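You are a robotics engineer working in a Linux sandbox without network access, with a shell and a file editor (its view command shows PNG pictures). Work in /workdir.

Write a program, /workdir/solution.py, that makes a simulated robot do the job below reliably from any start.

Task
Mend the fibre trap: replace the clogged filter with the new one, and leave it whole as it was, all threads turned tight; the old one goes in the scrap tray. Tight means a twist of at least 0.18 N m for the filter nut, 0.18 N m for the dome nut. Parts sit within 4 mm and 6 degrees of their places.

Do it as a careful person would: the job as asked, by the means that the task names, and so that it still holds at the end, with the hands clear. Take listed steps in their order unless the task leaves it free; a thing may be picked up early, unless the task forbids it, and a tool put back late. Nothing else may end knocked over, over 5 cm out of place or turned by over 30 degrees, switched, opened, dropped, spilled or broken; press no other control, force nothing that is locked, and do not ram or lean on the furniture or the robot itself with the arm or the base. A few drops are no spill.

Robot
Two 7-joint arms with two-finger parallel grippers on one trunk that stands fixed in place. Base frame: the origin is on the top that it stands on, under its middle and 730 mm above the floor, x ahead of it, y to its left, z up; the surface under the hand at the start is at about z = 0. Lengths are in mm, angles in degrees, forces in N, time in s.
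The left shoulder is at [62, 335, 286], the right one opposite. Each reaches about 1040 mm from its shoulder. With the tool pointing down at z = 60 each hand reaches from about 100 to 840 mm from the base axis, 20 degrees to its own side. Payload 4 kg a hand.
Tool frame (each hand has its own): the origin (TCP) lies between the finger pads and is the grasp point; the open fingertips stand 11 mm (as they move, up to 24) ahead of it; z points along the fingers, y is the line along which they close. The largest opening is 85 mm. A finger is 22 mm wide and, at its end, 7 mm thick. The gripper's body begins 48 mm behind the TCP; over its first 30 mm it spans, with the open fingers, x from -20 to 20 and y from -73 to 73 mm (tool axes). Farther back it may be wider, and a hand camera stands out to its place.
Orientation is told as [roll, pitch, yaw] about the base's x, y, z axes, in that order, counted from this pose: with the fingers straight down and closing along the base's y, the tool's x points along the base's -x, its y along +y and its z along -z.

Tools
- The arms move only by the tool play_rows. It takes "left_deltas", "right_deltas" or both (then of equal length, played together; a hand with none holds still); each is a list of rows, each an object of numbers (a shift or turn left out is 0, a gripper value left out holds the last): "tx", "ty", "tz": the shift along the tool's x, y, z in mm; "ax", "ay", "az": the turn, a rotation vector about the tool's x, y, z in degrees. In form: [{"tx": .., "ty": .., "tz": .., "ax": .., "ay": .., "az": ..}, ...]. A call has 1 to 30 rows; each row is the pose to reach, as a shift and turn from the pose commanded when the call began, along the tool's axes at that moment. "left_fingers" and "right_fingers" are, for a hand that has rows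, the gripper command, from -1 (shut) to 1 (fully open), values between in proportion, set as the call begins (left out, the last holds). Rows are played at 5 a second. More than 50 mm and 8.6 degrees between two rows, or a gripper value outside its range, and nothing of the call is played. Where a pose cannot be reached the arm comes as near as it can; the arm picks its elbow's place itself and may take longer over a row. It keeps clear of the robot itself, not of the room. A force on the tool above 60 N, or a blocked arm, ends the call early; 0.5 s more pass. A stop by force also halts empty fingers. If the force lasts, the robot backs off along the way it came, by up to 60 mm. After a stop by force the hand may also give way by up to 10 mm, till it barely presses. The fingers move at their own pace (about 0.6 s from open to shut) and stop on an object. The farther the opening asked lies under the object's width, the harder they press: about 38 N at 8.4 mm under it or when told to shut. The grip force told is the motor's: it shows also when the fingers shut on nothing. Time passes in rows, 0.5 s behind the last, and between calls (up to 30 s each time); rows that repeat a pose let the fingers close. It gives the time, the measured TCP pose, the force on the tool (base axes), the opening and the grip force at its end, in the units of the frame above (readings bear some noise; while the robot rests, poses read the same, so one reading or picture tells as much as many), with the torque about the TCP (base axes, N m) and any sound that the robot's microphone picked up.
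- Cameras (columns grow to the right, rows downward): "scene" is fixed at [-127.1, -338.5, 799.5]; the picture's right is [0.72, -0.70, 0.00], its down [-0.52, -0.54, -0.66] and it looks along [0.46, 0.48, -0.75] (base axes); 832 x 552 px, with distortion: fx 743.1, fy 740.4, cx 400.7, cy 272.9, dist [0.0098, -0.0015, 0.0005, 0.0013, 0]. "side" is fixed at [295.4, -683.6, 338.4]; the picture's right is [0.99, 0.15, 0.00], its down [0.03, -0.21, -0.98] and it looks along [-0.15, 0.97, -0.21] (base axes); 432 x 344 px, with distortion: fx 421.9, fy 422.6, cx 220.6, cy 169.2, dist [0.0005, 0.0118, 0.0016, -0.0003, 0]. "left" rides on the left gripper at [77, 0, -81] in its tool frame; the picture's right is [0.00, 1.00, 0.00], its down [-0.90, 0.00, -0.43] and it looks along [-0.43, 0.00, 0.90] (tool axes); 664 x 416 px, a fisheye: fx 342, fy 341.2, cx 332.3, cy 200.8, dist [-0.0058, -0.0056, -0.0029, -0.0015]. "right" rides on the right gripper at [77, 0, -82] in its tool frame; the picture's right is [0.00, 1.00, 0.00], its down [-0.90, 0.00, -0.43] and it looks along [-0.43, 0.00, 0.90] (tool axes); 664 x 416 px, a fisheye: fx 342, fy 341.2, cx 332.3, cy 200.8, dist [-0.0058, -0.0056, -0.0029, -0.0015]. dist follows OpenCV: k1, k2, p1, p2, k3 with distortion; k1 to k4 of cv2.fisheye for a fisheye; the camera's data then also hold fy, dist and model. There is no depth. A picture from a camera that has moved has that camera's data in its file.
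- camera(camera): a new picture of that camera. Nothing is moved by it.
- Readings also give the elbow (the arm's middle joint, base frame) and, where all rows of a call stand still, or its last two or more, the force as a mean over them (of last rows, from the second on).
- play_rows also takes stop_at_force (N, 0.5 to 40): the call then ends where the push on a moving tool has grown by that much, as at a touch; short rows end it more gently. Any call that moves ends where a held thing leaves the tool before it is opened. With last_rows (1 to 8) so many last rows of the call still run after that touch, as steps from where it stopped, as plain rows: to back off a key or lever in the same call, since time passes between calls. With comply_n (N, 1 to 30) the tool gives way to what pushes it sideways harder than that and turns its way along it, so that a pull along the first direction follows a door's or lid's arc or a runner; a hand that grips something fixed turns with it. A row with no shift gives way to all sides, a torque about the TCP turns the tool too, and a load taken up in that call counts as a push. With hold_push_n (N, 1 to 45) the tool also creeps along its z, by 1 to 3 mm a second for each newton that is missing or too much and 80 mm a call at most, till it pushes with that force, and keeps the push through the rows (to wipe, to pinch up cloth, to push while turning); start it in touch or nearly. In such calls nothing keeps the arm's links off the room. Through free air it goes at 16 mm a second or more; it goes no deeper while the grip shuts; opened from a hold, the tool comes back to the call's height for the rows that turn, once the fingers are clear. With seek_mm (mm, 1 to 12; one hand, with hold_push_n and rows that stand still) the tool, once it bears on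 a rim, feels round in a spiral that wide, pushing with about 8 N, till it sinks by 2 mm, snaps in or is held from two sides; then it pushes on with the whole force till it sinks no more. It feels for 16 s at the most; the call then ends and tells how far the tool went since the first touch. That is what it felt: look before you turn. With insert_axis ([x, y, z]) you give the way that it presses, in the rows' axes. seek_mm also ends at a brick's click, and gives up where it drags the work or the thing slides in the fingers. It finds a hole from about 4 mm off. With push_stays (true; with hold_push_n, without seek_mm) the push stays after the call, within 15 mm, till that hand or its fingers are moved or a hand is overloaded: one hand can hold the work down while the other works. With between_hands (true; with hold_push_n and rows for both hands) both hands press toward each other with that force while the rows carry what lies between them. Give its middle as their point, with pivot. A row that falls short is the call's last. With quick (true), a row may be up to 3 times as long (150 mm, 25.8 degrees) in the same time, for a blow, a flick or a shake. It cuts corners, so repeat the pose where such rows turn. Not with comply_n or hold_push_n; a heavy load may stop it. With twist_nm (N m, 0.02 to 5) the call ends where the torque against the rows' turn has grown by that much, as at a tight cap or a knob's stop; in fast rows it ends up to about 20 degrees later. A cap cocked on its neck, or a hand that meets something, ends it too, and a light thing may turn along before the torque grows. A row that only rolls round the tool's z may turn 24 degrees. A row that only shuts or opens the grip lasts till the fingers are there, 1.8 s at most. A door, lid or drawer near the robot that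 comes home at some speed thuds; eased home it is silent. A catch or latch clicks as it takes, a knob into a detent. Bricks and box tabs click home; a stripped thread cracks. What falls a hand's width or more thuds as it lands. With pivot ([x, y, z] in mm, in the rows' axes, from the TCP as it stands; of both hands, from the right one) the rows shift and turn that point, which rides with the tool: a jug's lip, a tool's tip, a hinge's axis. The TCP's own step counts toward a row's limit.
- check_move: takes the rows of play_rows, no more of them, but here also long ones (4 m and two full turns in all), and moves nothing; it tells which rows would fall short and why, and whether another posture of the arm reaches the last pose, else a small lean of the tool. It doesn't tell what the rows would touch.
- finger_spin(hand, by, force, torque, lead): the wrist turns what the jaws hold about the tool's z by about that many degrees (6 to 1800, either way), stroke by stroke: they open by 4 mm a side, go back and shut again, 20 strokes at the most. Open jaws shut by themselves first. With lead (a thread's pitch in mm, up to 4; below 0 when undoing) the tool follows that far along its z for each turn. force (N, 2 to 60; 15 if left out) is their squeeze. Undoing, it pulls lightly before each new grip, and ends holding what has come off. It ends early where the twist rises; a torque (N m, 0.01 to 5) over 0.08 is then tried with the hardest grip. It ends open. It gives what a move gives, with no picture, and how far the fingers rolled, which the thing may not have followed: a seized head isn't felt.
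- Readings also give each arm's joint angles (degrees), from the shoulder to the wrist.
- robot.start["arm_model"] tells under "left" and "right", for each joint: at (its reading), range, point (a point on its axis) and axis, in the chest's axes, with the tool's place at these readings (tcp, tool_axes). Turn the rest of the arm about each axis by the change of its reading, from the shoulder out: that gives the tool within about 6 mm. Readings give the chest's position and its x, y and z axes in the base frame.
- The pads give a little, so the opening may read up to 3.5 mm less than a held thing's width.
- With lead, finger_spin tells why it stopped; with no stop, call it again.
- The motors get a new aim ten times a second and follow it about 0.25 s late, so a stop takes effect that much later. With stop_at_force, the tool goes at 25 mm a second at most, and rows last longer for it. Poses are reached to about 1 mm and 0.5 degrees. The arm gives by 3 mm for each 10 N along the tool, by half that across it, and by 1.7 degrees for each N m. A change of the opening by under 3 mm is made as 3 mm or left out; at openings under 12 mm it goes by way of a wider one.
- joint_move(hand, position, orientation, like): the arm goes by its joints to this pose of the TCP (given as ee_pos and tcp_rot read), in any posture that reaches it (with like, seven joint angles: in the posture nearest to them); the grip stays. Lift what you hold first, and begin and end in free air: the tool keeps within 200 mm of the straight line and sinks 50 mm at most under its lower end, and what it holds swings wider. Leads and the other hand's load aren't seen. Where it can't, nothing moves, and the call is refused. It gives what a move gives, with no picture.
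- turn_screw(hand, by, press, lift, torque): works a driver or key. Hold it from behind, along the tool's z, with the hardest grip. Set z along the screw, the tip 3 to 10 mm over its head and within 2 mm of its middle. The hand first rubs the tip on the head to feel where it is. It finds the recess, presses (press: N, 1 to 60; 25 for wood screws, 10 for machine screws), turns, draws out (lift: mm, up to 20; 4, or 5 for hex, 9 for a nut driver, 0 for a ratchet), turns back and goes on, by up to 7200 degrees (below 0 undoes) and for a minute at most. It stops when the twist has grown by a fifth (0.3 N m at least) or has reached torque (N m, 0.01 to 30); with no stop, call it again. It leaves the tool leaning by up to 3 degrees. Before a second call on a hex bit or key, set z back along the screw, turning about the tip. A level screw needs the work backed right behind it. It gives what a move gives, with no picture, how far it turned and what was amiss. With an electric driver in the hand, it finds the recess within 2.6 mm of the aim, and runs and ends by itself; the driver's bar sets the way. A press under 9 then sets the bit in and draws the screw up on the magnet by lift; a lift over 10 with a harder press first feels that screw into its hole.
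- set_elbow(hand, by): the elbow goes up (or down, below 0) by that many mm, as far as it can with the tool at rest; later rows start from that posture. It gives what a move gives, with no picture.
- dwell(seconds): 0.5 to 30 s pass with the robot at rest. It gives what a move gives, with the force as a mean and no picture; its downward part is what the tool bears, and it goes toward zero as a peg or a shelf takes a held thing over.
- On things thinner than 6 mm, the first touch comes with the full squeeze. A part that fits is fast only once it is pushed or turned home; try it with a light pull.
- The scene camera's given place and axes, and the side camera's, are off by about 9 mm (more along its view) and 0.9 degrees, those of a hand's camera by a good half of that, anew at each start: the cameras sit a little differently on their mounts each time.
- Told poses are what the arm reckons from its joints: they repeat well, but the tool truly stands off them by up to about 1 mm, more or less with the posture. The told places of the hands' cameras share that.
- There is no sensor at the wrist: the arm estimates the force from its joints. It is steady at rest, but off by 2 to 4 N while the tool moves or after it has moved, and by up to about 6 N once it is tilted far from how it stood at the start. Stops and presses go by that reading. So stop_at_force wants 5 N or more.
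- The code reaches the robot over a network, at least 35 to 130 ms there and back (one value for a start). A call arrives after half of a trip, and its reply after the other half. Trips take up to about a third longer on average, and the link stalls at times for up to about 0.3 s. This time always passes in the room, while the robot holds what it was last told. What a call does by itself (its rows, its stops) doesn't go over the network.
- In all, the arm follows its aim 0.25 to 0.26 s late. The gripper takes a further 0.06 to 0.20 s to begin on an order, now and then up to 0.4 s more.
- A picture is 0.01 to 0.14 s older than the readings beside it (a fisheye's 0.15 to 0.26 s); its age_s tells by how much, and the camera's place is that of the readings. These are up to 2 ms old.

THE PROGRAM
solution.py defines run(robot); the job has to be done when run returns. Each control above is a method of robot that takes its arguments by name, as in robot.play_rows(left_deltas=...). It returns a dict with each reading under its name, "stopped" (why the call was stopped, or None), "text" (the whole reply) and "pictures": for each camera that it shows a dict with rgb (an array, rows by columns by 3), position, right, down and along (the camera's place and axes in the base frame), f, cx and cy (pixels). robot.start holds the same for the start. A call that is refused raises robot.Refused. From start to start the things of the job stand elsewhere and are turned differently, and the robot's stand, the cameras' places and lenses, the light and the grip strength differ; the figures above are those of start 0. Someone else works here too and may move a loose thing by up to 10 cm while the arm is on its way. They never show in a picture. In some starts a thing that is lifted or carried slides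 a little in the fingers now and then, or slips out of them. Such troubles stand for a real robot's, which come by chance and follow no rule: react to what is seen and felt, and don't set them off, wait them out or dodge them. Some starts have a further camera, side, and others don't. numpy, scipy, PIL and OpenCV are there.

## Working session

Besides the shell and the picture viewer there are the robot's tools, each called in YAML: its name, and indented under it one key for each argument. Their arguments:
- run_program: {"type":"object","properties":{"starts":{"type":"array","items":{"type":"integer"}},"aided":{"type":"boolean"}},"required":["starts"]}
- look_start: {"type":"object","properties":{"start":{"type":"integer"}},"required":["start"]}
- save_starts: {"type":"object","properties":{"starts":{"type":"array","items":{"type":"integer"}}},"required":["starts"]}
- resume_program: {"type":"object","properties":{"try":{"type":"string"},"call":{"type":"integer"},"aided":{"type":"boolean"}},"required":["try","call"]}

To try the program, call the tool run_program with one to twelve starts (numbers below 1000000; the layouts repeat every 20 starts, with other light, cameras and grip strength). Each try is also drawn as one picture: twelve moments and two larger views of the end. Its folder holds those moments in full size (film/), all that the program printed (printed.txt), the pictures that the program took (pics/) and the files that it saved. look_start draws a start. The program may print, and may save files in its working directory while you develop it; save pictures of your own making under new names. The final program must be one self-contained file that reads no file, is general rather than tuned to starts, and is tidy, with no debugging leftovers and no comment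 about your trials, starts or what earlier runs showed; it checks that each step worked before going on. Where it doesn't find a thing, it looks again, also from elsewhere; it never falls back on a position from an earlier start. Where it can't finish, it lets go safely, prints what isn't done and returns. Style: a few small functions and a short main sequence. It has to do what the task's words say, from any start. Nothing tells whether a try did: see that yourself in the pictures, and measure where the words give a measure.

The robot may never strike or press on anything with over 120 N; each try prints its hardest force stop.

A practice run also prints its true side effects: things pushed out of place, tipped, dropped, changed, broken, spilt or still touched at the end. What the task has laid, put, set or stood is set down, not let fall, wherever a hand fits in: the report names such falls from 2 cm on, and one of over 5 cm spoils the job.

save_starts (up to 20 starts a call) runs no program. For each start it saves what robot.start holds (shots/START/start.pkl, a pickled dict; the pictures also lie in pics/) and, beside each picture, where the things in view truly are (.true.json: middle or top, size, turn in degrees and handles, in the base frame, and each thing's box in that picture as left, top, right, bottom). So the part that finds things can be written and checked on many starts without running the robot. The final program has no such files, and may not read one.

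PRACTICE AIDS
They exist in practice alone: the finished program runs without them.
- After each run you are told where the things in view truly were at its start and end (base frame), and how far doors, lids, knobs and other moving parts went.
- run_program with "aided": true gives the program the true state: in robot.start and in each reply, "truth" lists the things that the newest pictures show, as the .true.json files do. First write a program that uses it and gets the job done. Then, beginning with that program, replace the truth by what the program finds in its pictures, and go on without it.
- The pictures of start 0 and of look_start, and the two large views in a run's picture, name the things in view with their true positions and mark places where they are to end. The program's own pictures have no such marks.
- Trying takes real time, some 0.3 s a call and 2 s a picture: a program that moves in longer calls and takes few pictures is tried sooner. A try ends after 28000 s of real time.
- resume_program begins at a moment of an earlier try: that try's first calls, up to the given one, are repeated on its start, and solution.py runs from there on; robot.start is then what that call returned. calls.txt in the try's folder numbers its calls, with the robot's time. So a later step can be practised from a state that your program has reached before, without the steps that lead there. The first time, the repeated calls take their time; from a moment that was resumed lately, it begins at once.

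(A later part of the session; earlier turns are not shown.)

```bash
cd /workdir && cat src/a_see.py && cat dev/wrap.py dev/rb.sh dev/lg.sh dev/xb.sh dev/z5.py && ls runs | tail -30
```

```text
"""Replace the filter of the fibre trap. Lengths are in mm, angles in degrees, in the base frame."""
import math
from dataclasses import dataclass
from itertools import combinations, product

import cv2
import numpy as np
from numpy.linalg import norm
from scipy.optimize import least_squares
from scipy.spatial.transform import Rotation

UP = np.array([0.0, 0.0, 1.0])


class Trouble(Exception):
    """A step has not worked."""


def require(condition, complaint):
    if not condition:
        raise Trouble(complaint)


def along(angle):
    return np.array([math.cos(math.radians(angle)), math.sin(math.radians(angle)), 0.0])


def bearing(vector):
    return np.degrees(np.arctan2(vector[..., 1], vector[..., 0]))


def apart(a, b):
    return norm((a - b)[..., :2], axis=-1)


def wrap(angle, period=360):
    return (angle + period / 2) % period - period / 2


def spin(angle):
    return Rotation.from_euler("z", angle, degrees=True).as_matrix()


def at_height(point, z):
    return np.array([point[0], point[1], z], float)


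# ------------------------------------------------------------------ the parts

def circle(radius, z, x=0.0, foot=False):
    """Edge points as rows of x, y, z, normal and a flag for edges seen only from their own side."""
    normals = [along(a) for a in np.linspace(0, 360, int(24 + 3 * radius), endpoint=False)]
    return np.array([[*(radius * n + [x, 0, z]), *n, foot] for n in normals])


def both_ends(edges):
    return np.vstack([edges, np.multiply(edges, [-1, -1, 1, -1, -1, 1, 1])])


def dome_outline():
    ear = [[x, 12 * s, z, 0, s, 0, z == 0] for x in range(60, 100, 2) for s in (-1, 1) for z in (0, 6)]
    ear += [[101, y, 6, 1, 0, 0, False] for y in range(-10, 11, 2)]
    return np.vstack([both_ends([*ear, *circle(3.9, 6, STUD)]), circle(17, 111), circle(56, 0, foot=True)])


def tray_outline():
    return both_ends([[x, 55, 30, 0, 1, 0, False] for x in range(-50, 51, 2)]
                     + [[65, y, 30, 1, 0, 0, False] for y in range(-40, 41, 2)])


PAINTS = {
    "black": lambda r, g, b: (g < 0.55) & (r < 1.3 * g + 0.03) & (b < 1.5 * g + 0.03),
    "yellow": lambda r, g, b: (b < 0.55 * g) & (r < 1.6 * g),
    "blue": lambda r, g, b: b > 1.7 * r,
    "red": lambda r, g, b: (r > 1.35 * g) & (g < 1.3 * b + 0.03) & (r > 0.15),
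    "pale": lambda r, g, b: (g > 0.3) & (abs(r - g) < 0.15 * g) & (abs(b - g) < 0.2 * g),
    "dull": lambda r, g, b: (g < 0.8) & (r < 1.5 * g) & (b < 1.3 * g),
}


@dataclass(frozen=True, eq=False)
class Kind:
    """What a part is like. A part's place is the middle of its underside."""
    outline: np.ndarray     # its edges
    paint: tuple            # colour of the top face, and the two radii between which it shows
    radius: float
    height: float
    seat: float = 0.0       # height of its place in the whole trap
    entry: float = 0.0      # height of its place where it meets what guides it there
    hold: float = 0.0       # height of the grasp point over its place
    width: float = 0.0      # between the pads
    squeeze: float = 0.0    # opening asked to hold it
    thread: float = 0.0     # length of thread that a nut runs down


STUD = 88.0                 # from the rod to each stud
PITCH = 1.0
FILTER_OUTLINE = np.vstack([circle(22, 68), circle(12, 68)])
DOME_NUT = Kind(np.vstack([circle(12.1, 14), circle(3.35, 14), circle(12.6, 0, foot=True)]), ("black", 5, 10),
                radius=13, height=14, seat=56, entry=70, hold=28, width=25, thread=6)
FILTER_NUT = Kind(np.vstack([circle(13.1, 14), circle(3.35, 14), circle(13.6, 0, foot=True)]), ("yellow", 5, 11),
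                  radius=14, height=14, seat=98, entry=112, hold=28, width=27, thread=6)
LID = Kind(np.vstack([circle(29, 3), circle(12, 13), circle(3.5, 13)]), ("dull", 5, 10),
           radius=29, height=13, seat=85, entry=112, hold=29.5, width=24)
SLEEVE = Kind(np.vstack([circle(28.5, 69), circle(7.5, 69)]), ("blue", 10, 25),
              radius=28.5, height=69, seat=16, entry=82, hold=68, width=57, squeeze=53.5)
OLD_FILTER = Kind(FILTER_OUTLINE, ("dull", 14, 20), radius=22, height=68, seat=14, entry=30, hold=66, width=44)
NEW_FILTER = Kind(FILTER_OUTLINE, ("pale", 14, 20), radius=22, height=68, seat=14, entry=30, hold=66, width=44)
DOME = Kind(dome_outline(), (), radius=56, height=111, seat=50, entry=70, hold=108, width=34)
NECK = Kind(circle(17, 111), (), radius=17, height=111, seat=50)
BRIM = Kind(SLEEVE.outline[SLEEVE.outline[:, 0] < -18], (), radius=28.5, height=69)     # seen past a raised lid
TRAY = Kind(tray_outline(), ("red", 25, 45), radius=80, height=30)
MARKS = (DOME_NUT, DOME_NUT, NECK)      # what shows where the trap's two studs and its rod stand


# ------------------------------------------------------------------ seeing

class View:
    """A hand camera's picture, in colours relative to the table's, and where it was taken."""

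    def __init__(self, picture, mount):
        self.lens = picture
        u, _, vt = np.linalg.svd(np.array([picture[k] for k in ("right", "down", "along")], float))
        self.told_eye, self.told_axes = np.array(picture["position"], float), u @ vt
        self.correct(mount)
        rgb = cv2.GaussianBlur(picture["rgb"].astype(np.float32), (0, 0), 0.7)
        colours = rgb[::4, ::4].reshape(-1, 3)
        light = colours.sum(1)
        self.image = rgb / np.median(colours[light >= np.percentile(light, 60)], axis=0)

    def correct(self, mount):
        """Allow for the camera's shift and turn on its mount."""
        self.eye = self.told_eye + mount[:3] @ self.told_axes
        self.axes = Rotation.from_rotvec(mount[3:], degrees=True).as_matrix() @ self.told_axes

    def ray(self, point):
        return self.axes @ (point - self.eye)

    def sample(self, points):
        """The colours seen at a grid of points; black outside the picture."""
        x, y, z = np.moveaxis((points - self.eye) @ self.axes.T, -1, 0)
        off = np.hypot(x, y) + 1e-9
        angle = np.arctan2(off, z)
        scale = angle * np.polyval([*self.lens["dist"][3::-1], 1], np.minimum(angle, 1.3) ** 2) / off
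        u = self.lens["f"] * x * scale + self.lens["cx"]
        v = self.lens["fy"] * y * scale + self.lens["cy"]
        return cv2.remap(self.image, u.astype(np.float32), v.astype(np.float32), cv2.INTER_CUBIC).clip(0)

    def plan(self, centre, half):
        """The level plane round a point as seen from straight above, at a pixel to the mm."""
        return self.sample(centre + grid(half))


@dataclass
class Sighting:
    place: np.ndarray
    yaw: float
    quality: float          # share of the outline that lies on edges, times the share of right colour


def grid(half):
    x, y = np.meshgrid(*2 * [np.arange(-half, half + 1.0)])
    return np.dstack([x, y, 0 * x])


def slopes(plan):
    light = np.log(plan + 0.15)
    return [cv2.Sobel(light, cv2.CV_32F, *order, scale=1 / 8) for order in ((1, 0), (0, 1))]


def painted(plan, paint):
    return PAINTS[paint](*np.moveaxis(plan, -1, 0))


def turned(outline, yaw):
    return outline[:, :3] @ spin(yaw).T, outline[:, 3:6] @ spin(yaw).T


def match(view, kind, place, reach, yaws=(0.0,)):
    """For each yaw, a map round a place of how well the edges and the colour there agree with such a part."""
    size = int(apart(kind.outline[:, :3], UP).max() + 2)
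    half = reach + size
    score = np.zeros((len(yaws), 2 * half + 1, 2 * half + 1), np.float32)
    for z in np.unique(kind.outline[:, 2]):
        gx, gy = slopes(view.plan(place + z * UP, half))
        energy = (gx * gx + gy * gy).sum(2) + 0.03 ** 2
        edges = (gx * gx - gy * gy).sum(2) / energy, (2 * gx * gy).sum(2) / energy
        for layer, yaw in zip(score, yaws):
            points, normals = turned(kind.outline[kind.outline[:, 2] == z], yaw)
            (x, y, _), (nx, ny, _) = (points + size).round().astype(int).T, normals.T
            for seen, wanted in zip(edges, (nx * nx - ny * ny, 2 * nx * ny)):
                kernel = np.zeros((2 * size + 1, 2 * size + 1))
                np.add.at(kernel, (y, x), wanted / len(kind.outline))
                layer += cv2.filter2D(seen, -1, kernel)
    if kind.paint:
        paint, inner, outer = kind.paint
        ring = abs(norm(grid(outer), axis=2) - (inner + outer) / 2) <= (outer - inner) / 2
        face = painted(view.plan(place + kind.height * UP, half), paint)
        score *= cv2.filter2D(face.astype(np.float32), -1, ring / ring.sum())
    return score[:, size:-size, size:-size]


def fit(view, kind, place, yaw=0.0, z_slack=0.01):
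    """Lay the part's outline on the edges near it: its place, its yaw and the share of edges met."""
    place, z = np.array(place, float), place[2]
    steps = np.arange(-16, 17) / 4
    for span in (2.5, 2.0, 1.5, 1.2, 1.2):
        points, normals = turned(kind.outline, yaw)
        sight = place + points - view.eye
        outward = (normals * sight).sum(1)
        seen = (kind.outline[:, 6] == 0) | (outward < 0)
        pixel = norm(sight, axis=1, keepdims=True) / view.lens["f"]
        profile = view.sample((place + points)[:, None] + (pixel * steps)[..., None] * normals[:, None])
        edge = 4 * norm(np.gradient(profile, axis=1), axis=2)
        crest = (edge[:, 1:-1] >= edge[:, :-2]) & (edge[:, 1:-1] > edge[:, 2:])
        k = 1 + (crest * edge[:, 1:-1] * np.exp(-0.5 * (steps[1:-1] / span) ** 2)).argmax(1)
        a, b, c = (edge[np.arange(len(k)), k + d] for d in (-1, 0, 1))
        found = steps[k] + np.clip((a - c) / np.minimum(a - 2 * b + c, -1e-9), -1, 1) / 8
        trust = seen * b ** 2 / (b ** 2 + (0.08 * (profile.mean((1, 2)) + 0.15)) ** 2)
        effect = np.c_[normals[:, :2], -outward / sight[:, 2],
                       np.radians(np.cross(points, normals)[:, 2])] / pixel
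        prior, shift = np.array([1e-3, 1e-3, z_slack ** -2, 1e-3]), np.zeros(4)
        for _ in range(6):
            miss = found - effect @ shift
            weighted = effect.T * trust / (1 + (miss / (0.4 * span)) ** 2) ** 2
            shift = np.linalg.solve(weighted @ effect + np.diag(prior),
                                    weighted @ found + prior * [0, 0, z - place[2], 0])
        place, yaw = place + shift[:3], yaw + shift[3]
    return place, yaw, float((trust * (abs(miss) < 1)).sum() / seen.sum())


def sightings(view, kind, place, reach, yaws=(0.0,), count=1):
    """The likeliest such parts within reach of a place and at its height."""
    maps, places = match(view, kind, place, reach, yaws), place + grid(reach)
    score = np.where(apart(places, place) <= reach, maps.max(0), -1)
    for _ in range(count):
        k = np.unravel_index(score.argmax(), score.shape)
        spot, yaw, share = fit(view, kind, places[k], yaws[maps[:, k[0], k[1]].argmax()])
        yield Sighting(spot, yaw, math.sqrt(share * max(score[k], 0)))
        score[apart(places, places[k]) < 20] = -1


def sight(view, kind, place, reach, yaws=(0.0,)):
    return next(sightings(view, kind, place, reach, yaws))


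def find_marks(view, near):
    """Two black nuts at the studs' distance with the dome's neck between them, the left one first."""
    best, marks = 0.3, None
    for a, b in combinations(sightings(view, DOME_NUT, at_height(near, DOME_NUT.seat), 300, count=8), 2):
        if abs(apart(a.place, b.place) - 2 * STUD) < 10:
            neck = sight(view, NECK, at_height((a.place + b.place) / 2, NECK.seat), 10)
            quality = min(a.quality, b.quality, neck.quality)
            if quality > best:
                best, marks = quality, np.array([*sorted((a.place, b.place), key=lambda p: -p[1]), neck.place])
    return marks


def calibrate(views, marks):
    """The camera's error on its mount and the marks' places, from pictures of them taken all round."""
    tops = np.outer([kind.height for kind in MARKS], UP)

    def misfit(guess):
        spots = np.c_[guess[6:].reshape(-1, 2), marks[:, 2]] + tops
        for view in views:
            view.correct(guess[:6])
        return np.concatenate([guess[:3] * 0.06, guess[3:6] * 0.5, [apart(*spots[:2]) - 2 * STUD]]
                              + [view.ray(spots[k]) - ray * norm(spots[k] - view.eye) for view, k, ray in rays])

    guess = np.r_[np.zeros(6), marks[:, :2].ravel()]
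    for reach in (18, 6, 3):
        rays = []
        for view, k in product(views, range(3)):
            seen = sight(view, MARKS[k], marks[k], reach)
            if seen.quality > 0.4:
                ray = view.ray(seen.place + tops[k])
                rays.append((view, k, ray / norm(ray)))
        guess = least_squares(misfit, guess, loss="cauchy", f_scale=0.5).x
        misses = norm(misfit(guess)[7:].reshape(-1, 3), axis=1)
        marks = np.c_[guess[6:].reshape(-1, 2), marks[:, 2]]
    require((misses < 1).sum() >= 1.5 * len(views), "the pictures of the trap do not agree")
    return guess[:6], marks


def bare_table(view, centre, half):
    """A mask round a point on the table of the wide areas that are seen to be bare."""
    plan = view.plan(centre, half)
    gx, gy = slopes(cv2.GaussianBlur(plan, (0, 0), 1.0))
    room = distances((np.hypot(gx, gy).mean(2) < 0.025) & painted(plan, "pale"))
    areas = cv2.connectedComponents((room > 12).astype(np.uint8))[1]
    return distances(~np.isin(areas, areas[room > 55]), edge=True) <= 12


def distances(mask, edge=False):
    """How far each point of a mask lies inside it."""
    padded = np.pad(mask, 1, constant_values=edge).astype(np.uint8)
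    return cv2.distanceTransform(padded, cv2.DIST_L2, 5)[1:-1, 1:-1]


# ================================================================== development wrapper
import sys, time, pickle, traceback
LOG = open('log.txt', 'w', buffering=1)
np.set_printoptions(precision=2, suppress=True, linewidth=200)
def log(*a): print(*a, file=LOG)
NAMES = {id(v): k for k, v in list(globals().items()) if isinstance(v, Kind)}
TRUE = dict(DOME_NUT='dome nut', FILTER_NUT='filter nut', LID='filter lid', SLEEVE='foam sleeve', OLD_FILTER='clogged filter', NEW_FILTER='new filter', DOME='trap dome', NECK='trap dome', BRIM='foam sleeve', TRAY='scrap tray')
class Spy:
    def __init__(self, robot):
        self.r = robot; self.start = robot.start; self.Refused = robot.Refused; self.n = 0; self.seen = {}; self.truth = []; self.t = 0
        self.things(robot.start)
    def things(self, rep):
        if rep.get('truth') is None: return
        self.truth = [t for t in rep['truth'] if 'centre' in t]
        for t in self.truth:
            key = (t['name'], tuple(t['centre']), t['yaw'] if 'nut' not in t['name'] else 0, t['tilt'])
            if key not in self.seen:
                self.seen[key] = 1
                log('      truth', t['name'], t['centre'], 'yaw', t['yaw'], 'tilt', t['tilt'], t['foot_top_z'])
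    def __getattr__(self, name):
        f = getattr(self.r, name)
        def call(**kw):
            self.n += 1
            try: rep = f(**kw)
            except self.r.Refused as e:
                log('#%d %s REFUSED %s' % (self.n, name, e)); raise
            self.t = rep.get('t', self.t)
            h = kw.get('hand') or ('left' if 'left_deltas' in kw else 'right')
            if name == 'dwell': pass
            elif name == 'check_move': pass
            elif name == 'camera': log('#%d camera %s' % (self.n, kw['camera']))
            else:
                rows = kw.get(h+'_deltas')
                o = {k: (round(v, 2) if isinstance(v, float) else v) for k, v in kw.items() if not k.endswith('_deltas') and k not in ('hand', 'like', 'position', 'orientation')}
                if h+'_fingers' in o: o['gap'] = round((kw[h+'_fingers']+1)*42.5, 1); del o[h+'_fingers']
                d = '' if not rows else '%dx' % len(rows) + str([round(rows[-1].get(k, 0), 1) for k in ('tx', 'ty', 'tz', 'az')])
                log('#%d t%s %s %s%s %s -> %s %s F%s Tz %s gap %s/%s j%s' % (self.n, rep.get('t'), h[0].upper(), '' if rows else name, d, o or '', rep.get(h+'_ee_pos'), rep.get(h+'_tcp_rot'), rep.get(h+'_force'), (rep.get(h+'_ft_torque') or [0]*3)[2], rep.get(h+'_finger_gap'), rep.get(h+'_grasp_force'), [int(rep[h+'_joint angles'][k]) for k in (2, 3, 6)] if h+'_joint angles' in rep else ''))
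            if name != 'camera':
                for l in rep['text'].split('\n'):
                    if l.strip() and not (l.startswith(('left_', 'right_', 'chest', 't:')) or 'joints allow' in l or 'every row is in' in l): log('      |', l)
            self.things(rep)
            return rep
        return call
SPY = None
def brief(x):
    if isinstance(x, Part): return x.name
    if isinstance(x, Hand): return x.side
    if isinstance(x, (list, tuple)): return '[' + ' '.join(brief(v) for v in x[:(1 if len(x) > 4 else 4)]) + ']'
    if isinstance(x, (float, np.floating)): return '%.2f' % x
    if isinstance(x, (np.ndarray, int, bool, str, np.bool_)): return str(x).replace('\n', '')
    return '.'
def traced(name, before=True):
    f = globals()[name]
    def g(*a, **k):
        if before: log('>>', name, *[brief(x) for x in a], '@%d' % SPY.n)
        t = time.process_time()
        try: r = f(*a, **k)
        except Trouble as e:
            log('!!', name, e, '@%d' % SPY.n); raise
        if r is not None or not before: log('<<', name, *([] if before else [brief(x) for x in a]), '=', brief(r), 'cpu %.1f' % (time.process_time()-t))
        return r
    g.__name__ = name
    globals()[name] = g
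for n in ('survey', 'remove', 'scrap', 'refit', 'recover', 'approach', 'search', 'straddle', 'lift', 'set_down', 'insert', 'unscrew', 'tighten', 'free_lid'):
    if n in globals(): traced(n)
for n in ('go_to_best', 'calibrate', 'find_marks', 'watch', 'locate', 'draw_tight'):
    if n in globals(): traced(n, False)
def nearest_truth(kind, place):
    T = [t for t in SPY.truth if t['name'] == TRUE.get(NAMES.get(id(kind)))]
    if not T: return ''
    t = min(T, key=lambda t: apart(np.array(t['centre']), place))
    return 'err %s tyaw %s tilt %s' % (place - [*t['centre'][:2], t['foot_top_z'][0]], t['yaw'], t['tilt'])
_sightings = sightings
def sightings(view, kind, place, reach, yaws=(0.0,), count=1):
    for s in _sightings(view, kind, place, reach, yaws, count):
        who = sys._getframe(1).f_code.co_name
        if who == 'sight': who = sys._getframe(2).f_code.co_name
        if who not in ('calibrate', 'find_marks', '<genexpr>') and (reach < 400 or s.quality > 0.55):
            log('   see', NAMES.get(id(kind)), who, 'r', reach, s.place, 'yaw %.1f q %.2f' % (s.yaw, s.quality), 'd', s.place - place, nearest_truth(kind, s.place))
        yield s
_check_load = check_load
def check_load(hand):
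    look = hand.look; keep = []
    hand.look = lambda: keep.append(look()) or keep[0]
    try: _check_load(hand)
    finally: del hand.look
    p, y, q = fit(keep[0], hand.load.kind, hand.held, hand.yaw + hand.skew, 3.0)
    log('   load', hand.load.name, 'hang', hand.hang, 'skew %.2f' % wrap(hand.skew), 'share %.2f' % q, 'gap', hand.gap, nearest_truth(hand.load.kind, hand.held))
_survey = survey
def survey(bench):
    _survey(bench)
    pickle.dump(dict(centre=bench.centre, ears=bench.ears, open=bench.open_table.clip(0, 255).astype(np.uint8), tray=(bench.tray.place, bench.tray.yaw), new=bench.new_filter.place,
                     mounts=[h.mount for h in bench.hands], marks=[h.marks for h in bench.hands]), open('survey.pkl', 'wb'))
    if STOP_AFTER_SURVEY: raise SystemError
survey.__name__ = 'survey'
STOP_AFTER_SURVEY = False
import zlib, base64
def parts_of(b): return [b.old_filter, b.new_filter, b.tray, *b.covers]
def dump_state(bench, step, part):
    st = dict(step=step.__name__, part=part[0].name if part else None, centre=bench.centre, ears=bench.ears, dome_room=bench.dome_room,
              open=None if bench.open_table is None else bench.open_table.clip(-12, 240).round().astype(np.int16),
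              hand=bench.hand and bench.hand.side, parts=[(p.loose, p.place, p.yaw) for p in parts_of(bench)],
              hands=[(h.mount, h.marks, h.aim, h.aim_axes) for h in bench.hands])
    open('state_%d.z' % (SPY.n + BASE), 'wb').write(zlib.compress(pickle.dumps(st)))
STATE, BASE = None, 0
_attempt = attempt
def attempt(bench, step, *part):
    global STATE
    if STATE and step.__name__ in ('recover', 'leave'): STATE = None
    if STATE:
        if step.__name__ == 'survey':
            bench.centre, bench.ears, bench.dome_room, bench.open_table = STATE['centre'], STATE['ears'], STATE['dome_room'], STATE['open'].astype(float)
            for p, v in zip(parts_of(bench), STATE['parts']): p.loose, p.place, p.yaw = v
            for h, v in zip(bench.hands, STATE['hands']):
                h.mount, h.marks = v[:2]
                if len(v) > 2: h.aim, h.aim_axes = v[2:]
                if h.side == STATE['hand']: bench.hand = h
            return True
        if (step.__name__, part[0].name) != (STATE['step'], STATE['part']): return True
        STATE = None
    log('== STEP', step.__name__, *[p.name for p in part], '@%d' % (SPY.n + BASE))
    dump_state(bench, step, part)
    return _attempt(bench, step, *part)
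_run = run
def run(robot):
    global SPY
    if STATE: robot.start = robot.dwell(seconds=0.5)
    SPY = Spy(robot)
    try: _run(SPY)
    except SystemError: pass
    except Exception:
        log(traceback.format_exc()); print(traceback.format_exc()[-500:])
    print('calls', SPY.n, 't', SPY.t, 'cpu %.0f' % time.process_time())
#!/bin/bash
# build for resuming a run at a step: rb.sh RUN CALL [extra.py]
cd /workdir
cat src/[a-z]_*.py dev/wrap.py > solution.py
echo "STATE, BASE = pickle.loads(zlib.decompress(base64.b64decode('$(base64 -w0 runs/$1/state_$2.z)'))), $2 + 1" >> solution.py
[ -n "$3" ] && cat $3 >> solution.py
python3 -m py_compile solution.py
#!/bin/bash
# lg.sh RUN FROM-PATTERN [LINES] [WIDTH] [KEEP-TRUTH]: the log from a pattern on, with only the named truth
awk -v p="$2" 'index($0,p){f=1} f' /workdir/runs/$1/log.txt | awk -v k="${5:-@@}" '!/^ +truth/ || $0 ~ k' | grep -v " camera \|watch r\|<< watch\|locate r [14].*q 0\.[0-4]\|<< locate.*False" | sed 's/ j\[.*//; s/'"'"'//g; s/stop_at_force/saf/; s/\.0\([],}]\)/\1/g; s/, /,/g; s/ Tz [-0-9.]*//; s/the commanded pose.*//; s/^ *//; s/the force on the tool changed by as much as was asked/force/' | head -${3:-60} | cut -c1-${4:-170}
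#!/bin/bash
# build an experiment: sources + wrapper + file that defines experiment(robot)
cd /workdir
cat src/[a-z]_*.py dev/wrap.py $1 > solution.py
cat >> solution.py <<'F'
_run = experiment
F
python3 -m py_compile solution.py
def free_lid(hand, lid):
    log('>> free_lid')
    def check():
        require(lower(hand, LID.seat + 22, 3, 15), "the lid sticks")
        place = at_height(hand.marks[2], SLEEVE.seat)
        seen = sight(hand.look(), BRIM, place, 3, [hand.yaw])
        z = [t for t in SPY.truth if t['name'] == 'foam sleeve'][0]['foot_top_z'][0]
        log('CHECK', SPY.n, hand.side, 'z', z, 'q %.2f off %.1f' % (seen.quality, apart(seen.place, place)), place, hand.yaw)
        return z < 20
    if check(): return
    for height, angle in 3 * [(6, 5), (6, 7), (14, 7), (14, 8)]:
        require(lower(hand, LID.seat + height, 3, 15), "the lid sticks")
        log('ROCK', height, angle)
        hand.rock(angle)
        if check(): return
    raise Trouble("the sleeve clings to the lid")
032_start26
033_start40
033_start41
033_start42
033_start43
033_start44
033_start45
033_start47
033_start48
033_start49
033_start50
033_start51
033_start52
034_start26
035_start26
036_start26
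037_start8
038_start60
038_start61
038_start62
038_start63
038_start64
038_start65
038_start66
038_start68
038_start69
038_start71
038_start73
038_start79
tmp
```

View /workdir/start0/pics/000_scene.png

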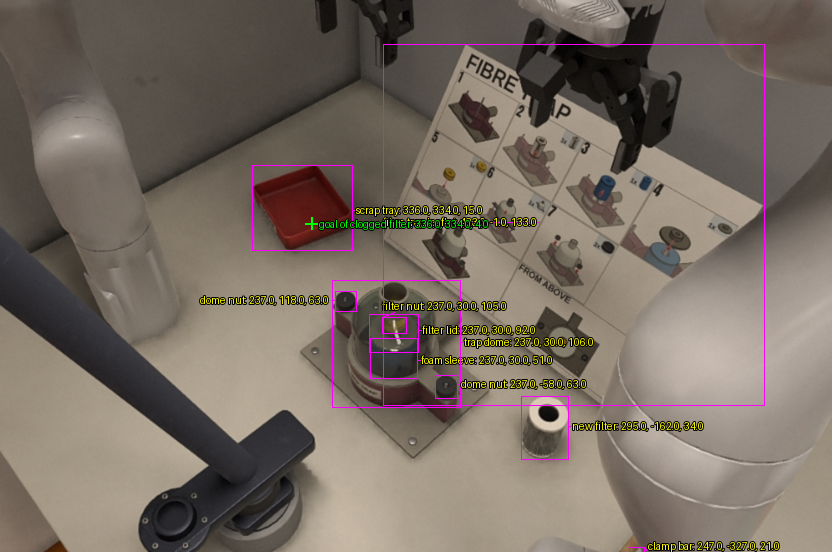

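```bash
cd /workdir && dev/lg.sh 038_start68 ">> free_lid" 70 200 "foam|filter lid"; grep -n "STEP" runs/038_start68/log.txt runs/038_start64/log.txt runs/038_start61/log.txt | cut -c1-100
```

```text
>> free_lid
#504 t1106.8 R 8x[0,0,-22,0] {saf: 15} -> [287.6,-68,136] [0.1,-0.1,-89.7] F[0.3,-0.1,-1.3] gap 24.0/38.7
truth foam sleeve [287,-70,73] yaw -90.0 tilt 0 [38,107]
truth filter lid [287,-70,114] yaw -90.0 tilt 0 [107,120]
truth foam sleeve [287,-70,72] yaw -90.0 tilt 0 [38,107]
truth filter lid [287,-70,113] yaw -90.0 tilt 0 [107,120]
see BRIM check r 3 [287.39 -64.66  16.  ] yaw -89.7 q 0.15 d [0.11 4.21 0.  ] err [  0.39   5.34 -22.  ] tyaw -90.0 tilt 0
CHECK 506 right z 38.0 q 0.15 off 4.2 [287.29 -68.87  16.  ] -89.7
#507 t1109.7 R 6x[0,0,15.9,0] {saf: 15} -> [287.3,-68.4,120.2] [0.1,-0.1,-89.7] F[1.7,0.2,1.6] gap 24.0/38.8
truth foam sleeve [287,-70,57] yaw -90.0 tilt 0 [22,92]
truth filter lid [287,-70,98] yaw -90.0 tilt 0 [91,105]
ROCK 6 5
#508 t1111.8 R 8x[0,0,0,0]  -> [287,-68.6,120.5] [0.2,-0.2,-89.9] F[0.7,0.4,0.1] gap 24.0/39.1
truth foam sleeve [287,-69,57] yaw -90.0 tilt 2 [22,93]
truth filter lid [287,-70,98] yaw -90.0 tilt 2 [91,106]
#509 t1113.6 R 6x[0,0,-15.3,-0] {saf: 15} -> [287.4,-68.4,135.2] [0,0.1,-89.9] F[0.7,0.3,-0.5] gap 24.0/39.0
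truth foam sleeve [287,-68,72] yaw -90.0 tilt 2 [36,108]
truth filter lid [287,-70,113] yaw -90.0 tilt 2 [105,121]
see BRIM check r 3 [287.33 -65.02  16.  ] yaw -89.9 q 0.10 d [0.05 3.86 0.  ] err [  0.33   2.98 -20.  ] tyaw -90.0 tilt 2
CHECK 511 right z 36.0 q 0.10 off 3.9 [287.29 -68.87  16.  ] -89.9
#512 t1116.5 R 6x[0,0,15.3,0] {saf: 15} -> [287.6,-68.4,120.2] [0,0.1,-89.8] F[0.6,2,3.4] gap 24.0/38.9
truth foam sleeve [287,-68,57] yaw -90.0 tilt 2 [21,92]
ROCK 6 7
#513 t1118.6 R 8x[0,0,0,0]  -> [287.5,-68.3,119.5] [0,-0.2,-90.1] F[0.6,0.8,0.4] gap 24.0/38.7
truth foam sleeve [287,-68,56] yaw -91.0 tilt 2 [21,92]
truth filter lid [287,-70,97] yaw -91.0 tilt 2 [89,105]
#514 t1120.3 R 6x[0,0,-16.3,-0] {saf: 15} -> [287.3,-68.3,137] [0.1,-0.1,-90] F[0.4,-0.2,-1.7] gap 24.0/38.5
truth foam sleeve [287,-68,73] yaw -91.0 tilt 2 [38,109]
truth filter lid [287,-70,114] yaw -91.0 tilt 2 [107,122]
truth foam sleeve [287,-69,73] yaw -91.0 tilt 2 [38,109]
see BRIM check r 3 [289.29 -66.63  16.  ] yaw -90.0 q 0.13 d [2.   2.25 0.  ] err [  2.29   2.37 -22.  ] tyaw -91.0 tilt 2
CHECK 516 right z 38.0 q 0.13 off 3.0 [287.29 -68.87  16.  ] -90.0
#517 t1122.6 R 3x[0,0,8.9,0] {saf: 15} -> [287.1,-68.6,127.5] [0,-0.1,-90] F[1.2,0.6,1.7] gap 24.0/38.7
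truth foam sleeve [287,-69,64] yaw -91.0 tilt 2 [29,100]
truth filter lid [287,-70,105] yaw -91.0 tilt 2 [97,113]
ROCK 14 7
#518 t1124.8 R 8x[0,0,0,0]  -> [287.2,-68,127.3] [0,0,-90] F[1.1,-0.1,0] gap 24.0/39.1
truth foam sleeve [287,-68,64] yaw -91.0 tilt 2 [28,99]
truth filter lid [287,-69,105] yaw -91.0 tilt 2 [97,112]
#519 t1125.9 R 3x[0,0,-8.5,-0] {saf: 15} -> [287.3,-67.8,135.4] [-0.1,0,-90] F[0.1,0.3,-0.1] gap 24.0/39.5
truth foam sleeve [287,-68,72] yaw -91.0 tilt 2 [37,107]
truth filter lid [287,-69,113] yaw -91.0 tilt 2 [106,120]
truth filter lid [287,-69,114] yaw -91.0 tilt 2 [107,121]
see BRIM check r 3 [285.76 -66.51  16.  ] yaw -90.0 q 0.08 d [-1.53  2.36  0.  ] err [ -1.24   1.49 -22.  ] tyaw -91.0 tilt 2
CHECK 521 right z 38.0 q 0.08 off 2.8 [287.29 -68.87  16.  ] -90.0
#522 t1128.2 R 3x[0,0,8.7,0] {saf: 15} -> [287.1,-68,127.4] [-0.1,0,-90] F[1.4,0.6,2.3] gap 24.0/38.6
ROCK 14 8
#523 t1130.4 R 8x[0,0,0,0]  -> [286.8,-67.8,127.4] [0.2,-0.1,-89.9] F[-0.1,0.8,0.3] gap 24.0/39.1
#524 t1131.5 R 3x[0,0,-8.4,-0] {saf: 15} -> [287.2,-67.8,135.4] [0.1,-0.1,-90] F[0.6,0.4,-1.2] gap 24.0/38.6
truth filter lid [287,-70,113] yaw -91.0 tilt 2 [105,120]
see BRIM check r 3 [288.52 -65.08  16.  ] yaw -90.0 q 0.13 d [1.24 3.79 0.  ] err [  1.52   2.92 -20.  ] tyaw -91.0 tilt 2
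CHECK 526 right z 36.0 q 0.13 off 4.0 [287.29 -68.87  16.  ] -90.0
#527 t1134.4 R 6x[0,0,15.5,0] {saf: 15} -> [286.7,-68.2,119.8] [0.1,-0.1,-90] F[0.8,1.5,1.9] gap 24.0/38.9
truth foam sleeve [287,-69,56] yaw -91.0 tilt 2 [21,92]
ROCK 6 5
#528 t1136.7 R 8x[0,0,0,0]  -> [287.8,-68.4,120.3] [0,-0.2,-90] F[-0.1,0.9,0.9] gap 24.0/38.7
truth foam sleeve [288,-69,57] yaw -91.0 tilt 2 [21,92]
truth filter lid [288,-70,98] yaw -91.0 tilt 2 [90,105]
#529 t1138.5 R 6x[0,0,-15.5,-0] {saf: 15} -> [287.3,-67.9,135.5] [0,-0.3,-90] F[0.3,-0.4,-1.5] gap 24.0/39.2
see BRIM check r 3 [286.94 -65.78  16.  ] yaw -90.0 q 0.08 d [-0.34  3.09  0.  ] err [ -0.06   2.22 -20.  ] tyaw -91.0 tilt 2
CHECK 531 right z 36.0 q 0.08 off 3.1 [287.29 -68.87  16.  ] -90.0
#532 t1141.3 R 6x[0,0,15.6,0] {saf: 15} -> [287,-68.2,120.1] [0,-0.3,-90] F[1.2,0.7,1.7] gap 24.0/38.9
truth foam sleeve [287,-69,57] yaw -91.0 tilt 2 [21,92]
truth filter lid [287,-70,98] yaw -91.0 tilt 2 [90,105]
ROCK 6 7
#533 t1143.6 R 8x[0,0,0,0]  -> [287.4,-68.3,120] [-0.1,0,-90.1] F[0.2,0.2,0.1] gap 24.0/38.6
truth foam sleeve [287,-68,56] yaw -92.0 tilt 2 [21,92]
truth filter lid [287,-70,97] yaw -92.0 tilt 2 [90,105]
#534 t1145.3 R 6x[0,0,-15.8,-0] {saf: 15} -> [287.8,-67.8,136.5] [-0.1,-0.1,-90.1] F[1,-0.2,-1] gap 24.0/38.5
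truth foam sleeve [287,-68,73] yaw -92.0 tilt 2 [37,108]
runs/038_start68/log.txt:11:== STEP survey @0
runs/038_start68/log.txt:83:== STEP remove left dome nut @60
runs/038_start68/log.txt:250:== STEP remove right dome nut @195
runs/038_start68/log.txt:411:== STEP remove dome @326
runs/038_start68/log.txt:482:== STEP remove filter nut @369
runs/038_start68/log.txt:614:== STEP remove lid @473
runs/038_start68/log.txt:877:== STEP remove sleeve @594
runs/038_start68/log.txt:942:== STEP recover @634
runs/038_start68/log.txt:946:== STEP leave @636
runs/038_start64/log.txt:12:== STEP survey @0
runs/038_start64/log.txt:82:== STEP remove left dome nut @60
runs/038_start64/log.txt:252:== STEP remove right dome nut @196
runs/038_start64/log.txt:418:== STEP remove dome @332
runs/038_start64/log.txt:471:== STEP remove filter nut @366
runs/038_start64/log.txt:600:== STEP remove lid @467
runs/038_start64/log.txt:874:== STEP recover @575
runs/038_start64/log.txt:1162:== STEP leave @679
runs/038_start61/log.txt:14:== STEP survey @0
runs/038_start61/log.txt:82:== STEP remove left dome nut @60
runs/038_start61/log.txt:249:== STEP remove right dome nut @194
runs/038_start61/log.txt:418:== STEP remove dome @329
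runs/038_start61/log.txt:487:== STEP remove filter nut @374
runs/038_start61/log.txt:603:== STEP remove lid @459
runs/038_start61/log.txt:685:== STEP remove sleeve @505
runs/038_start61/log.txt:755:== STEP scrap clogged filter @545
runs/038_start61/log.txt:835:== STEP refit new filter @594
runs/038_start61/log.txt:913:== STEP refit sleeve @639
runs/038_start61/log.txt:1166:== STEP recover @780
runs/038_start61/log.txt:1227:== STEP leave @815
```

```bash
cd /workdir && dev/lg.sh 038_start61 "STEP refit sleeve" 70 200 "foam"
```

```text
== STEP refit sleeve @639
>> refit . sleeve @639
>> approach . sleeve [left right] @639
#641 t1348.7 L 3x[0,0,-96.4,0]  -> [237.2,-19.2,215] [-0.1,0,89.7] F[1,0.3,-0.8] gap 58.0/0.1
#642 t1351.7 L 12x[0,0,0,-90.3]  -> [237.2,-19.4,214.4] [0,0.1,-179.7] F[0.9,-0.5,0.1] gap 58.0/0.0
#643 t1353.7 L 6x[-87.2,170.2,0,0]  -> [150.8,-189.3,214.4] [0,0,-179.7] F[0.7,-1,-0.2] gap 58.0/0.1
#644 t1354.5 L 1x[-0.8,0.1,-0.6,0]  -> [150.1,-189.8,216.1] [0.1,-0.1,-179.7] F[1.5,-2.3,-0.6] gap 58.0/0.0
<< go_to_best . sleeve [[left [ 150.02 -189.42   -0.  ] 180 0]] = [left [ 150.02 -189.42   -0.  ] 180] cpu 0.0
see SLEEVE locate r 115 [ 150.06 -188.71   -0.  ] yaw -0.0 q 0.85 d [ 0.04  0.71 -0.  ] err [ 0.06  0.29 -0.  ] tyaw 0.0 tilt 0
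<< locate . sleeve [.] 115 = True cpu 0.0
<< approach = left cpu 0.3
>> straddle left sleeve @648
#649 t1358.8 L 4x[0.5,-1.2,0,0] {gap: 71} -> [150.7,-189,215.4] [0.1,-0.1,-179.7] F[0.1,-1.1,-0.1] gap 70.7/0.2
#650 t1363.4 L 20x[0,0,99.5,0] {saf: 10} -> [150.4,-188.2,116.2] [0,-0.1,-179.7] F[1,-1.4,1.1] gap 70.7/0.0
#651 t1364.6 L 3x[0.1,-0,15.6,0] {saf: 10} -> [150.5,-188.3,100.4] [0,-0.1,-179.7] F[0.8,-0.9,-0.5] gap 70.7/0.1
see SLEEVE confirm r 8 [ 150.03 -189.21   -0.  ] yaw -0.0 q 0.82 d [-0.02 -0.5   0.  ] err [ 0.03 -0.21 -0.  ] tyaw 0.0 tilt 0
#654 t1366.8 L 1x[-0.3,0.5,0,0.2]  -> [149.6,-189.2,100.3] [0.1,-0.1,-179.7] F[0.6,-1.7,0.1] gap 70.7/0.1
#655 t1367.7 L 1x[0.3,-0,0,0.2]  -> [149.7,-189.2,100.2] [0.1,-0.1,179.8] F[0.4,-0.3,0.8] gap 70.7/0.1
#656 t1370.5 L 11x[0,0,32.2,0] {saf: 10} -> [150.5,-188.9,68] [0,-0.1,179.8] F[0.5,-2.1,-0.2] gap 70.7/0.2
#657 t1371.3 L 1x[-0.3,0.2,0,-0.1]  -> [150.6,-189.1,68.2] [0.1,-0.1,179.8] F[0.5,-2.1,-0.1] gap 70.7/0.0
#658 t1372.2 L 1x[-0.3,0,0,-0.1]  -> [149.7,-189.8,68] [0.1,-0.1,179.8] F[1.1,-2,-0.9] gap 70.7/0.1
#659 t1373.0 L 1x[0.2,-0.4,0,-0.1]  -> [149.7,-189.7,67.8] [0,-0.1,-179.7] F[0,-1.6,0] gap 70.7/0.1
#660 t1373.8 L 1x[0.2,-0.3,0,0.2]  -> [150.5,-189,67.7] [0.1,-0.1,-179.7] F[1.1,-0.9,-1] gap 70.7/0.0
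#661 t1374.7 L 1x[-0.3,0.1,0,0.2]  -> [149.9,-188.4,67.9] [0.1,-0.1,179.8] F[0.3,-0.9,-0.9] gap 70.7/0.0
#662 t1375.5 L 1x[0.1,0.5,0,-0.1]  -> [149.9,-189.1,68] [0,-0.1,179.8] F[0,-1.1,-0.8] gap 70.7/0.0
#663 t1377.1 L 2x[0,0,0,0] {gap: 53.5} -> [150.1,-189.5,68.6] [0.1,-0.1,179.8] F[0.2,-0.8,0] gap 52.1/1.1
>> lift left sleeve @663
#664 t1379.2 L 7x[0,0,-25,0] {saf: 15} -> [150.4,-188.8,93.5] [0.1,0,179.8] F[0.9,-1,-1.5] gap 52.1/0.9
truth foam sleeve [151,-189,59] yaw 0.0 tilt 0 [25,94]
see SLEEVE check_load r 8 [ 151.21 -188.64   24.8 ] yaw -0.0 q 0.64 d [ 0.87 -0.03  0.  ] err [ 0.21  0.36 -0.2 ] tyaw 0.0 tilt 0
load sleeve hang [ 0.92 -0.38 68.6 ] skew -179.80 share 0.53 gap 52.1 err [ 0.21  0.36 -0.2 ] tyaw 0.0 tilt 0
#667 t1382.1 L 4x[0,0,-122,0]  -> [150.3,-189.1,215.9] [0.1,0,179.8] F[0.6,-1.3,-0.6] gap 52.1/1.4
truth foam sleeve [151,-189,182] yaw 0.0 tilt 0 [147,216]
#668 t1383.9 L 6x[86,-169.6,0.9,0]  -> [236.5,-19,214.1] [0.3,-0.1,179.8] F[0.4,-1.3,-0.3] gap 52.1/1.7
truth foam sleeve [237,-19,180] yaw 0.0 tilt 0 [145,215]
#669 t1386.9 L 12x[0,0,0,89.7]  -> [236.8,-19.2,213.8] [0.2,0.2,90.3] F[0.7,-1.5,-0.8] gap 52.1/1.4
truth foam sleeve [237,-19,180] yaw -89.0 tilt 0 [145,214]
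#670 t1387.8 L 1x[0.7,0.2,-0.9,0]  -> [235.7,-20,214.8] [0.2,0.2,90.4] F[0.8,-0.8,-0.7] gap 52.1/1.4
truth foam sleeve [236,-20,181] yaw -89.0 tilt 0 [146,215]
>> insert . left @670
see SLEEVE check_load r 8 [236.  -20.  146.1] yaw 0.0 q 0.64 d [-0.05  1.06 -0.  ] err [-0.   0.   0.1] tyaw -89.0 tilt 0
load sleeve hang [-0.14 -0.34 68.59] skew -179.80 share 0.60 gap 52.1 err [-0.   0.   0.1] tyaw -89.0 tilt 0
#673 t1390.0 L 1x[-0.2,-0.2,0,0.2]  -> [235.9,-19.9,214.7] [0.2,0.2,89.9] F[0.8,-0.5,-0.5] gap 52.1/1.6
truth foam sleeve [236,-20,181] yaw -90.0 tilt 0 [146,215]
#674 t1390.9 L 1x[-0.2,-0.2,0,-0.1]  -> [235.8,-19.9,214.7] [0.2,0.2,89.9] F[0.8,-0.5,-0.5] gap 52.1/1.1
#675 t1391.7 L 1x[-0.2,-0.2,0,-0.1]  -> [236.7,-19.2,214.6] [0.3,0.2,89.9] F[0.4,0.1,-0.5] gap 52.1/1.3
truth foam sleeve [237,-19,181] yaw -90.0 tilt 0 [146,215]
#676 t1392.5 L 1x[0.2,0.3,0,-0.1]  -> [236.6,-19.2,214.6] [0.2,0.2,90.4] F[0.8,-0.8,-1] gap 52.1/1.7
truth foam sleeve [237,-19,181] yaw -89.0 tilt 0 [146,215]
#677 t1393.3 L 1x[0.2,0.3,0,0.2]  -> [235.7,-19.8,214.9] [0.2,0.2,89.9] F[0.6,-1,-0.8] gap 52.1/0.9
#678 t1394.2 L 1x[-0.1,-0.3,0,-0.1]  -> [235.8,-19.7,214.8] [0.2,0.2,89.9] F[0.8,-0.9,-0.7] gap 52.1/1.0
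#679 t1397.2 L 12x[0,0,58.2,0] {saf: 10} -> [236.3,-19.7,156] [0.3,0.2,89.9] F[0.8,-1.2,1.5] gap 52.1/1.1
truth foam sleeve [237,-20,122] yaw -90.0 tilt 0 [87,157]
load sleeve hang [-3.39  0.34 72.65] skew -179.80 share 0.59 gap 52.1 err [-1.18  3.34 -4.36] tyaw -90.0 tilt 0
#682 t1399.4 L 1x[1.8,-0.3,0,0]  -> [236.3,-21.1,156.4] [0.2,0.2,89.9] F[0.1,-0.5,1.3] gap 52.1/1.0
truth foam sleeve [237,-22,122] yaw -90.0 tilt 0 [88,157]
#683 t1400.2 L 1x[1,-0.3,0,0]  -> [237.4,-22.6,156.4] [0.2,0.2,89.9] F[0.6,-0.3,-0.6] gap 52.1/1.0
truth foam sleeve [238,-23,122] yaw -90.0 tilt 0 [88,157]
#684 t1401.0 L 1x[0.1,0.3,0,0]  -> [236.5,-23.2,156.3] [0.2,0.2,89.9] F[0.2,-0.7,0.5] gap 52.1/1.6
truth foam sleeve [237,-24,122] yaw -90.0 tilt 0 [88,157]
#685 t1401.9 L 1x[-0.2,-0.2,0,0]  -> [236.5,-23.1,156.2] [0.2,0.2,89.9] F[0.1,-0.7,0.4] gap 52.1/1.7
truth foam sleeve [237,-23,122] yaw -90.0 tilt 0 [87,157]
#686 t1402.7 L 1x[-0.2,-0.2,0,0]  -> [237.1,-22.3,156] [0.2,0.2,89.9] F[0.4,-0.6,0.2] gap 52.1/1.2
#687 t1403.5 L 1x[0.3,0.2,0,0]  -> [237.1,-22.4,156] [0.2,0.2,89.9] F[0.4,-0.6,0.1] gap 52.1/0.7
#688 t1404.4 L 1x[0.2,0.2,0,0]  -> [236.4,-23.2,156.3] [0.2,0.2,89.9] F[0.2,0,-0.3] gap 52.1/0.7
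#689 t1405.2 L 1x[-0.2,-0.3,0,0]  -> [236.4,-23.1,156.1] [0.2,0.2,89.9] F[0.3,0,-0.3] gap 52.1/1.3
#690 t1407.1 L 20x[0,0,30,0] {saf: 7} -> [237.4,-23.5,146.5] [0.2,0.2,89.9] F[0.6,-1.9,1.2] gap 52.1/2.0
| stopped in row 8 (left hand): the held thing left the tool; 
truth foam sleeve [238,-24,116] yaw -90.0 tilt 2 [81,152]
!! insert it slipped out of the fingers @690
```

```bash
cd /workdir && for r in 60 61 62 63 64 65 66 68 69 71 73 79; do echo "== $r: $(grep CHECK runs/038_start$r/log.txt | awk '{printf "%s ", $5}')"; grep -B8 -m1 ">> free_lid" runs/038_start$r/log.txt | grep -v "^ *see\|camera" | tail -3 | sed 's/ j\[.*//' | cut -c1-190; done; cat runs/038_start68/printed.txt | tail -30 | cut -c1-250
```

```text
== 60: 38.0 36.0 16.0 
      truth foam sleeve [237.0, 30.0, 50.0] yaw -90.0 tilt 0 [16.0, 85.0]
      truth filter lid [236.0, 30.0, 91.0] yaw -90.0 tilt 0 [85.0, 98.0]
>> free_lid
== 61: 38.0 16.0 
      truth foam sleeve [237.0, -20.0, 50.0] yaw -90.0 tilt 0 [16.0, 85.0]
      truth filter lid [236.0, -20.0, 91.0] yaw -90.0 tilt 0 [85.0, 98.0]
>> free_lid
== 62: 38.0 16.0 
      truth foam sleeve [238.0, 30.0, 50.0] yaw -90.0 tilt 0 [16.0, 85.0]
      truth filter lid [237.0, 30.0, 91.0] yaw -90.0 tilt 0 [85.0, 98.0]
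>> free_lid
== 63: 16.0 
      truth foam sleeve [287.0, -70.0, 50.0] yaw -90.0 tilt 0 [16.0, 85.0]
      truth filter lid [287.0, -70.0, 91.0] yaw -90.0 tilt 0 [85.0, 98.0]
>> free_lid
== 64: 38.0 
      truth foam sleeve [237.0, -20.0, 50.0] yaw -90.0 tilt 0 [16.0, 85.0]
      truth filter lid [238.0, -20.0, 91.0] yaw -90.0 tilt 0 [85.0, 98.0]
>> free_lid
== 65: 38.0 37.0 37.0 37.0 38.0 36.0 36.0 35.0 16.0 
      truth foam sleeve [237.0, 30.0, 50.0] yaw -90.0 tilt 0 [16.0, 85.0]
      truth filter lid [237.0, 30.0, 91.0] yaw -90.0 tilt 0 [85.0, 98.0]
>> free_lid
== 66: 16.0 
      truth foam sleeve [237.0, -70.0, 50.0] yaw -90.0 tilt 0 [16.0, 85.0]
      truth filter lid [237.0, -70.0, 91.0] yaw -90.0 tilt 0 [85.0, 98.0]
>> free_lid
== 68: 38.0 36.0 38.0 38.0 36.0 36.0 37.0 37.0 36.0 
#503 t1104.6 R 2x[0.0, 0.0, 0.0, 0.0] {'gap': 0.0} -> [287.7, -68.3, 113.8] [0.1, -0.1, -89.7] F[0.3, -0.1, 0.1] Tz -0.08 gap 24.0/38.8
      truth filter lid [288.0, -70.0, 92.0] yaw -90.0 tilt 0 [85.0, 98.0]
>> free_lid
== 69: 16.0 
      truth foam sleeve [238.0, 30.0, 50.0] yaw -90.0 tilt 0 [16.0, 85.0]
      truth filter lid [238.0, 30.0, 91.0] yaw -90.0 tilt 0 [85.0, 98.0]
>> free_lid
== 71: 38.0 16.0 
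      truth foam sleeve [337.0, 30.0, 50.0] yaw -90.0 tilt 0 [16.0, 85.0]
      truth filter lid [337.0, 30.0, 91.0] yaw -90.0 tilt 0 [85.0, 98.0]
>> free_lid
== 73: 16.0 
      truth foam sleeve [237.0, 30.0, 50.0] yaw -89.0 tilt 0 [16.0, 85.0]
      truth filter lid [238.0, 30.0, 92.0] yaw -90.0 tilt 1 [85.0, 98.0]
>> free_lid
== 79: 38.0 16.0 
      truth foam sleeve [337.0, 80.0, 50.0] yaw -90.0 tilt 0 [16.0, 85.0]
      truth filter lid [337.0, 80.0, 91.0] yaw -90.0 tilt 0 [85.0, 98.0]
>> free_lid
remove: the lid sticks
remove: something is in the way
remove: the sleeve is not where it should be
remove: the sleeve is not where it should be
remove: the sleeve is not where it should be
remove: the sleeve is not where it should be
remove: the sleeve is not where it should be
Not done: remove the sleeve, scrap the clogged filter, refit the new filter, refit the sleeve, refit the lid, refit the filter nut, refit the dome, refit the right dome nut, refit the left dome nut
calls 638 t 1300.3 cpu 40
```

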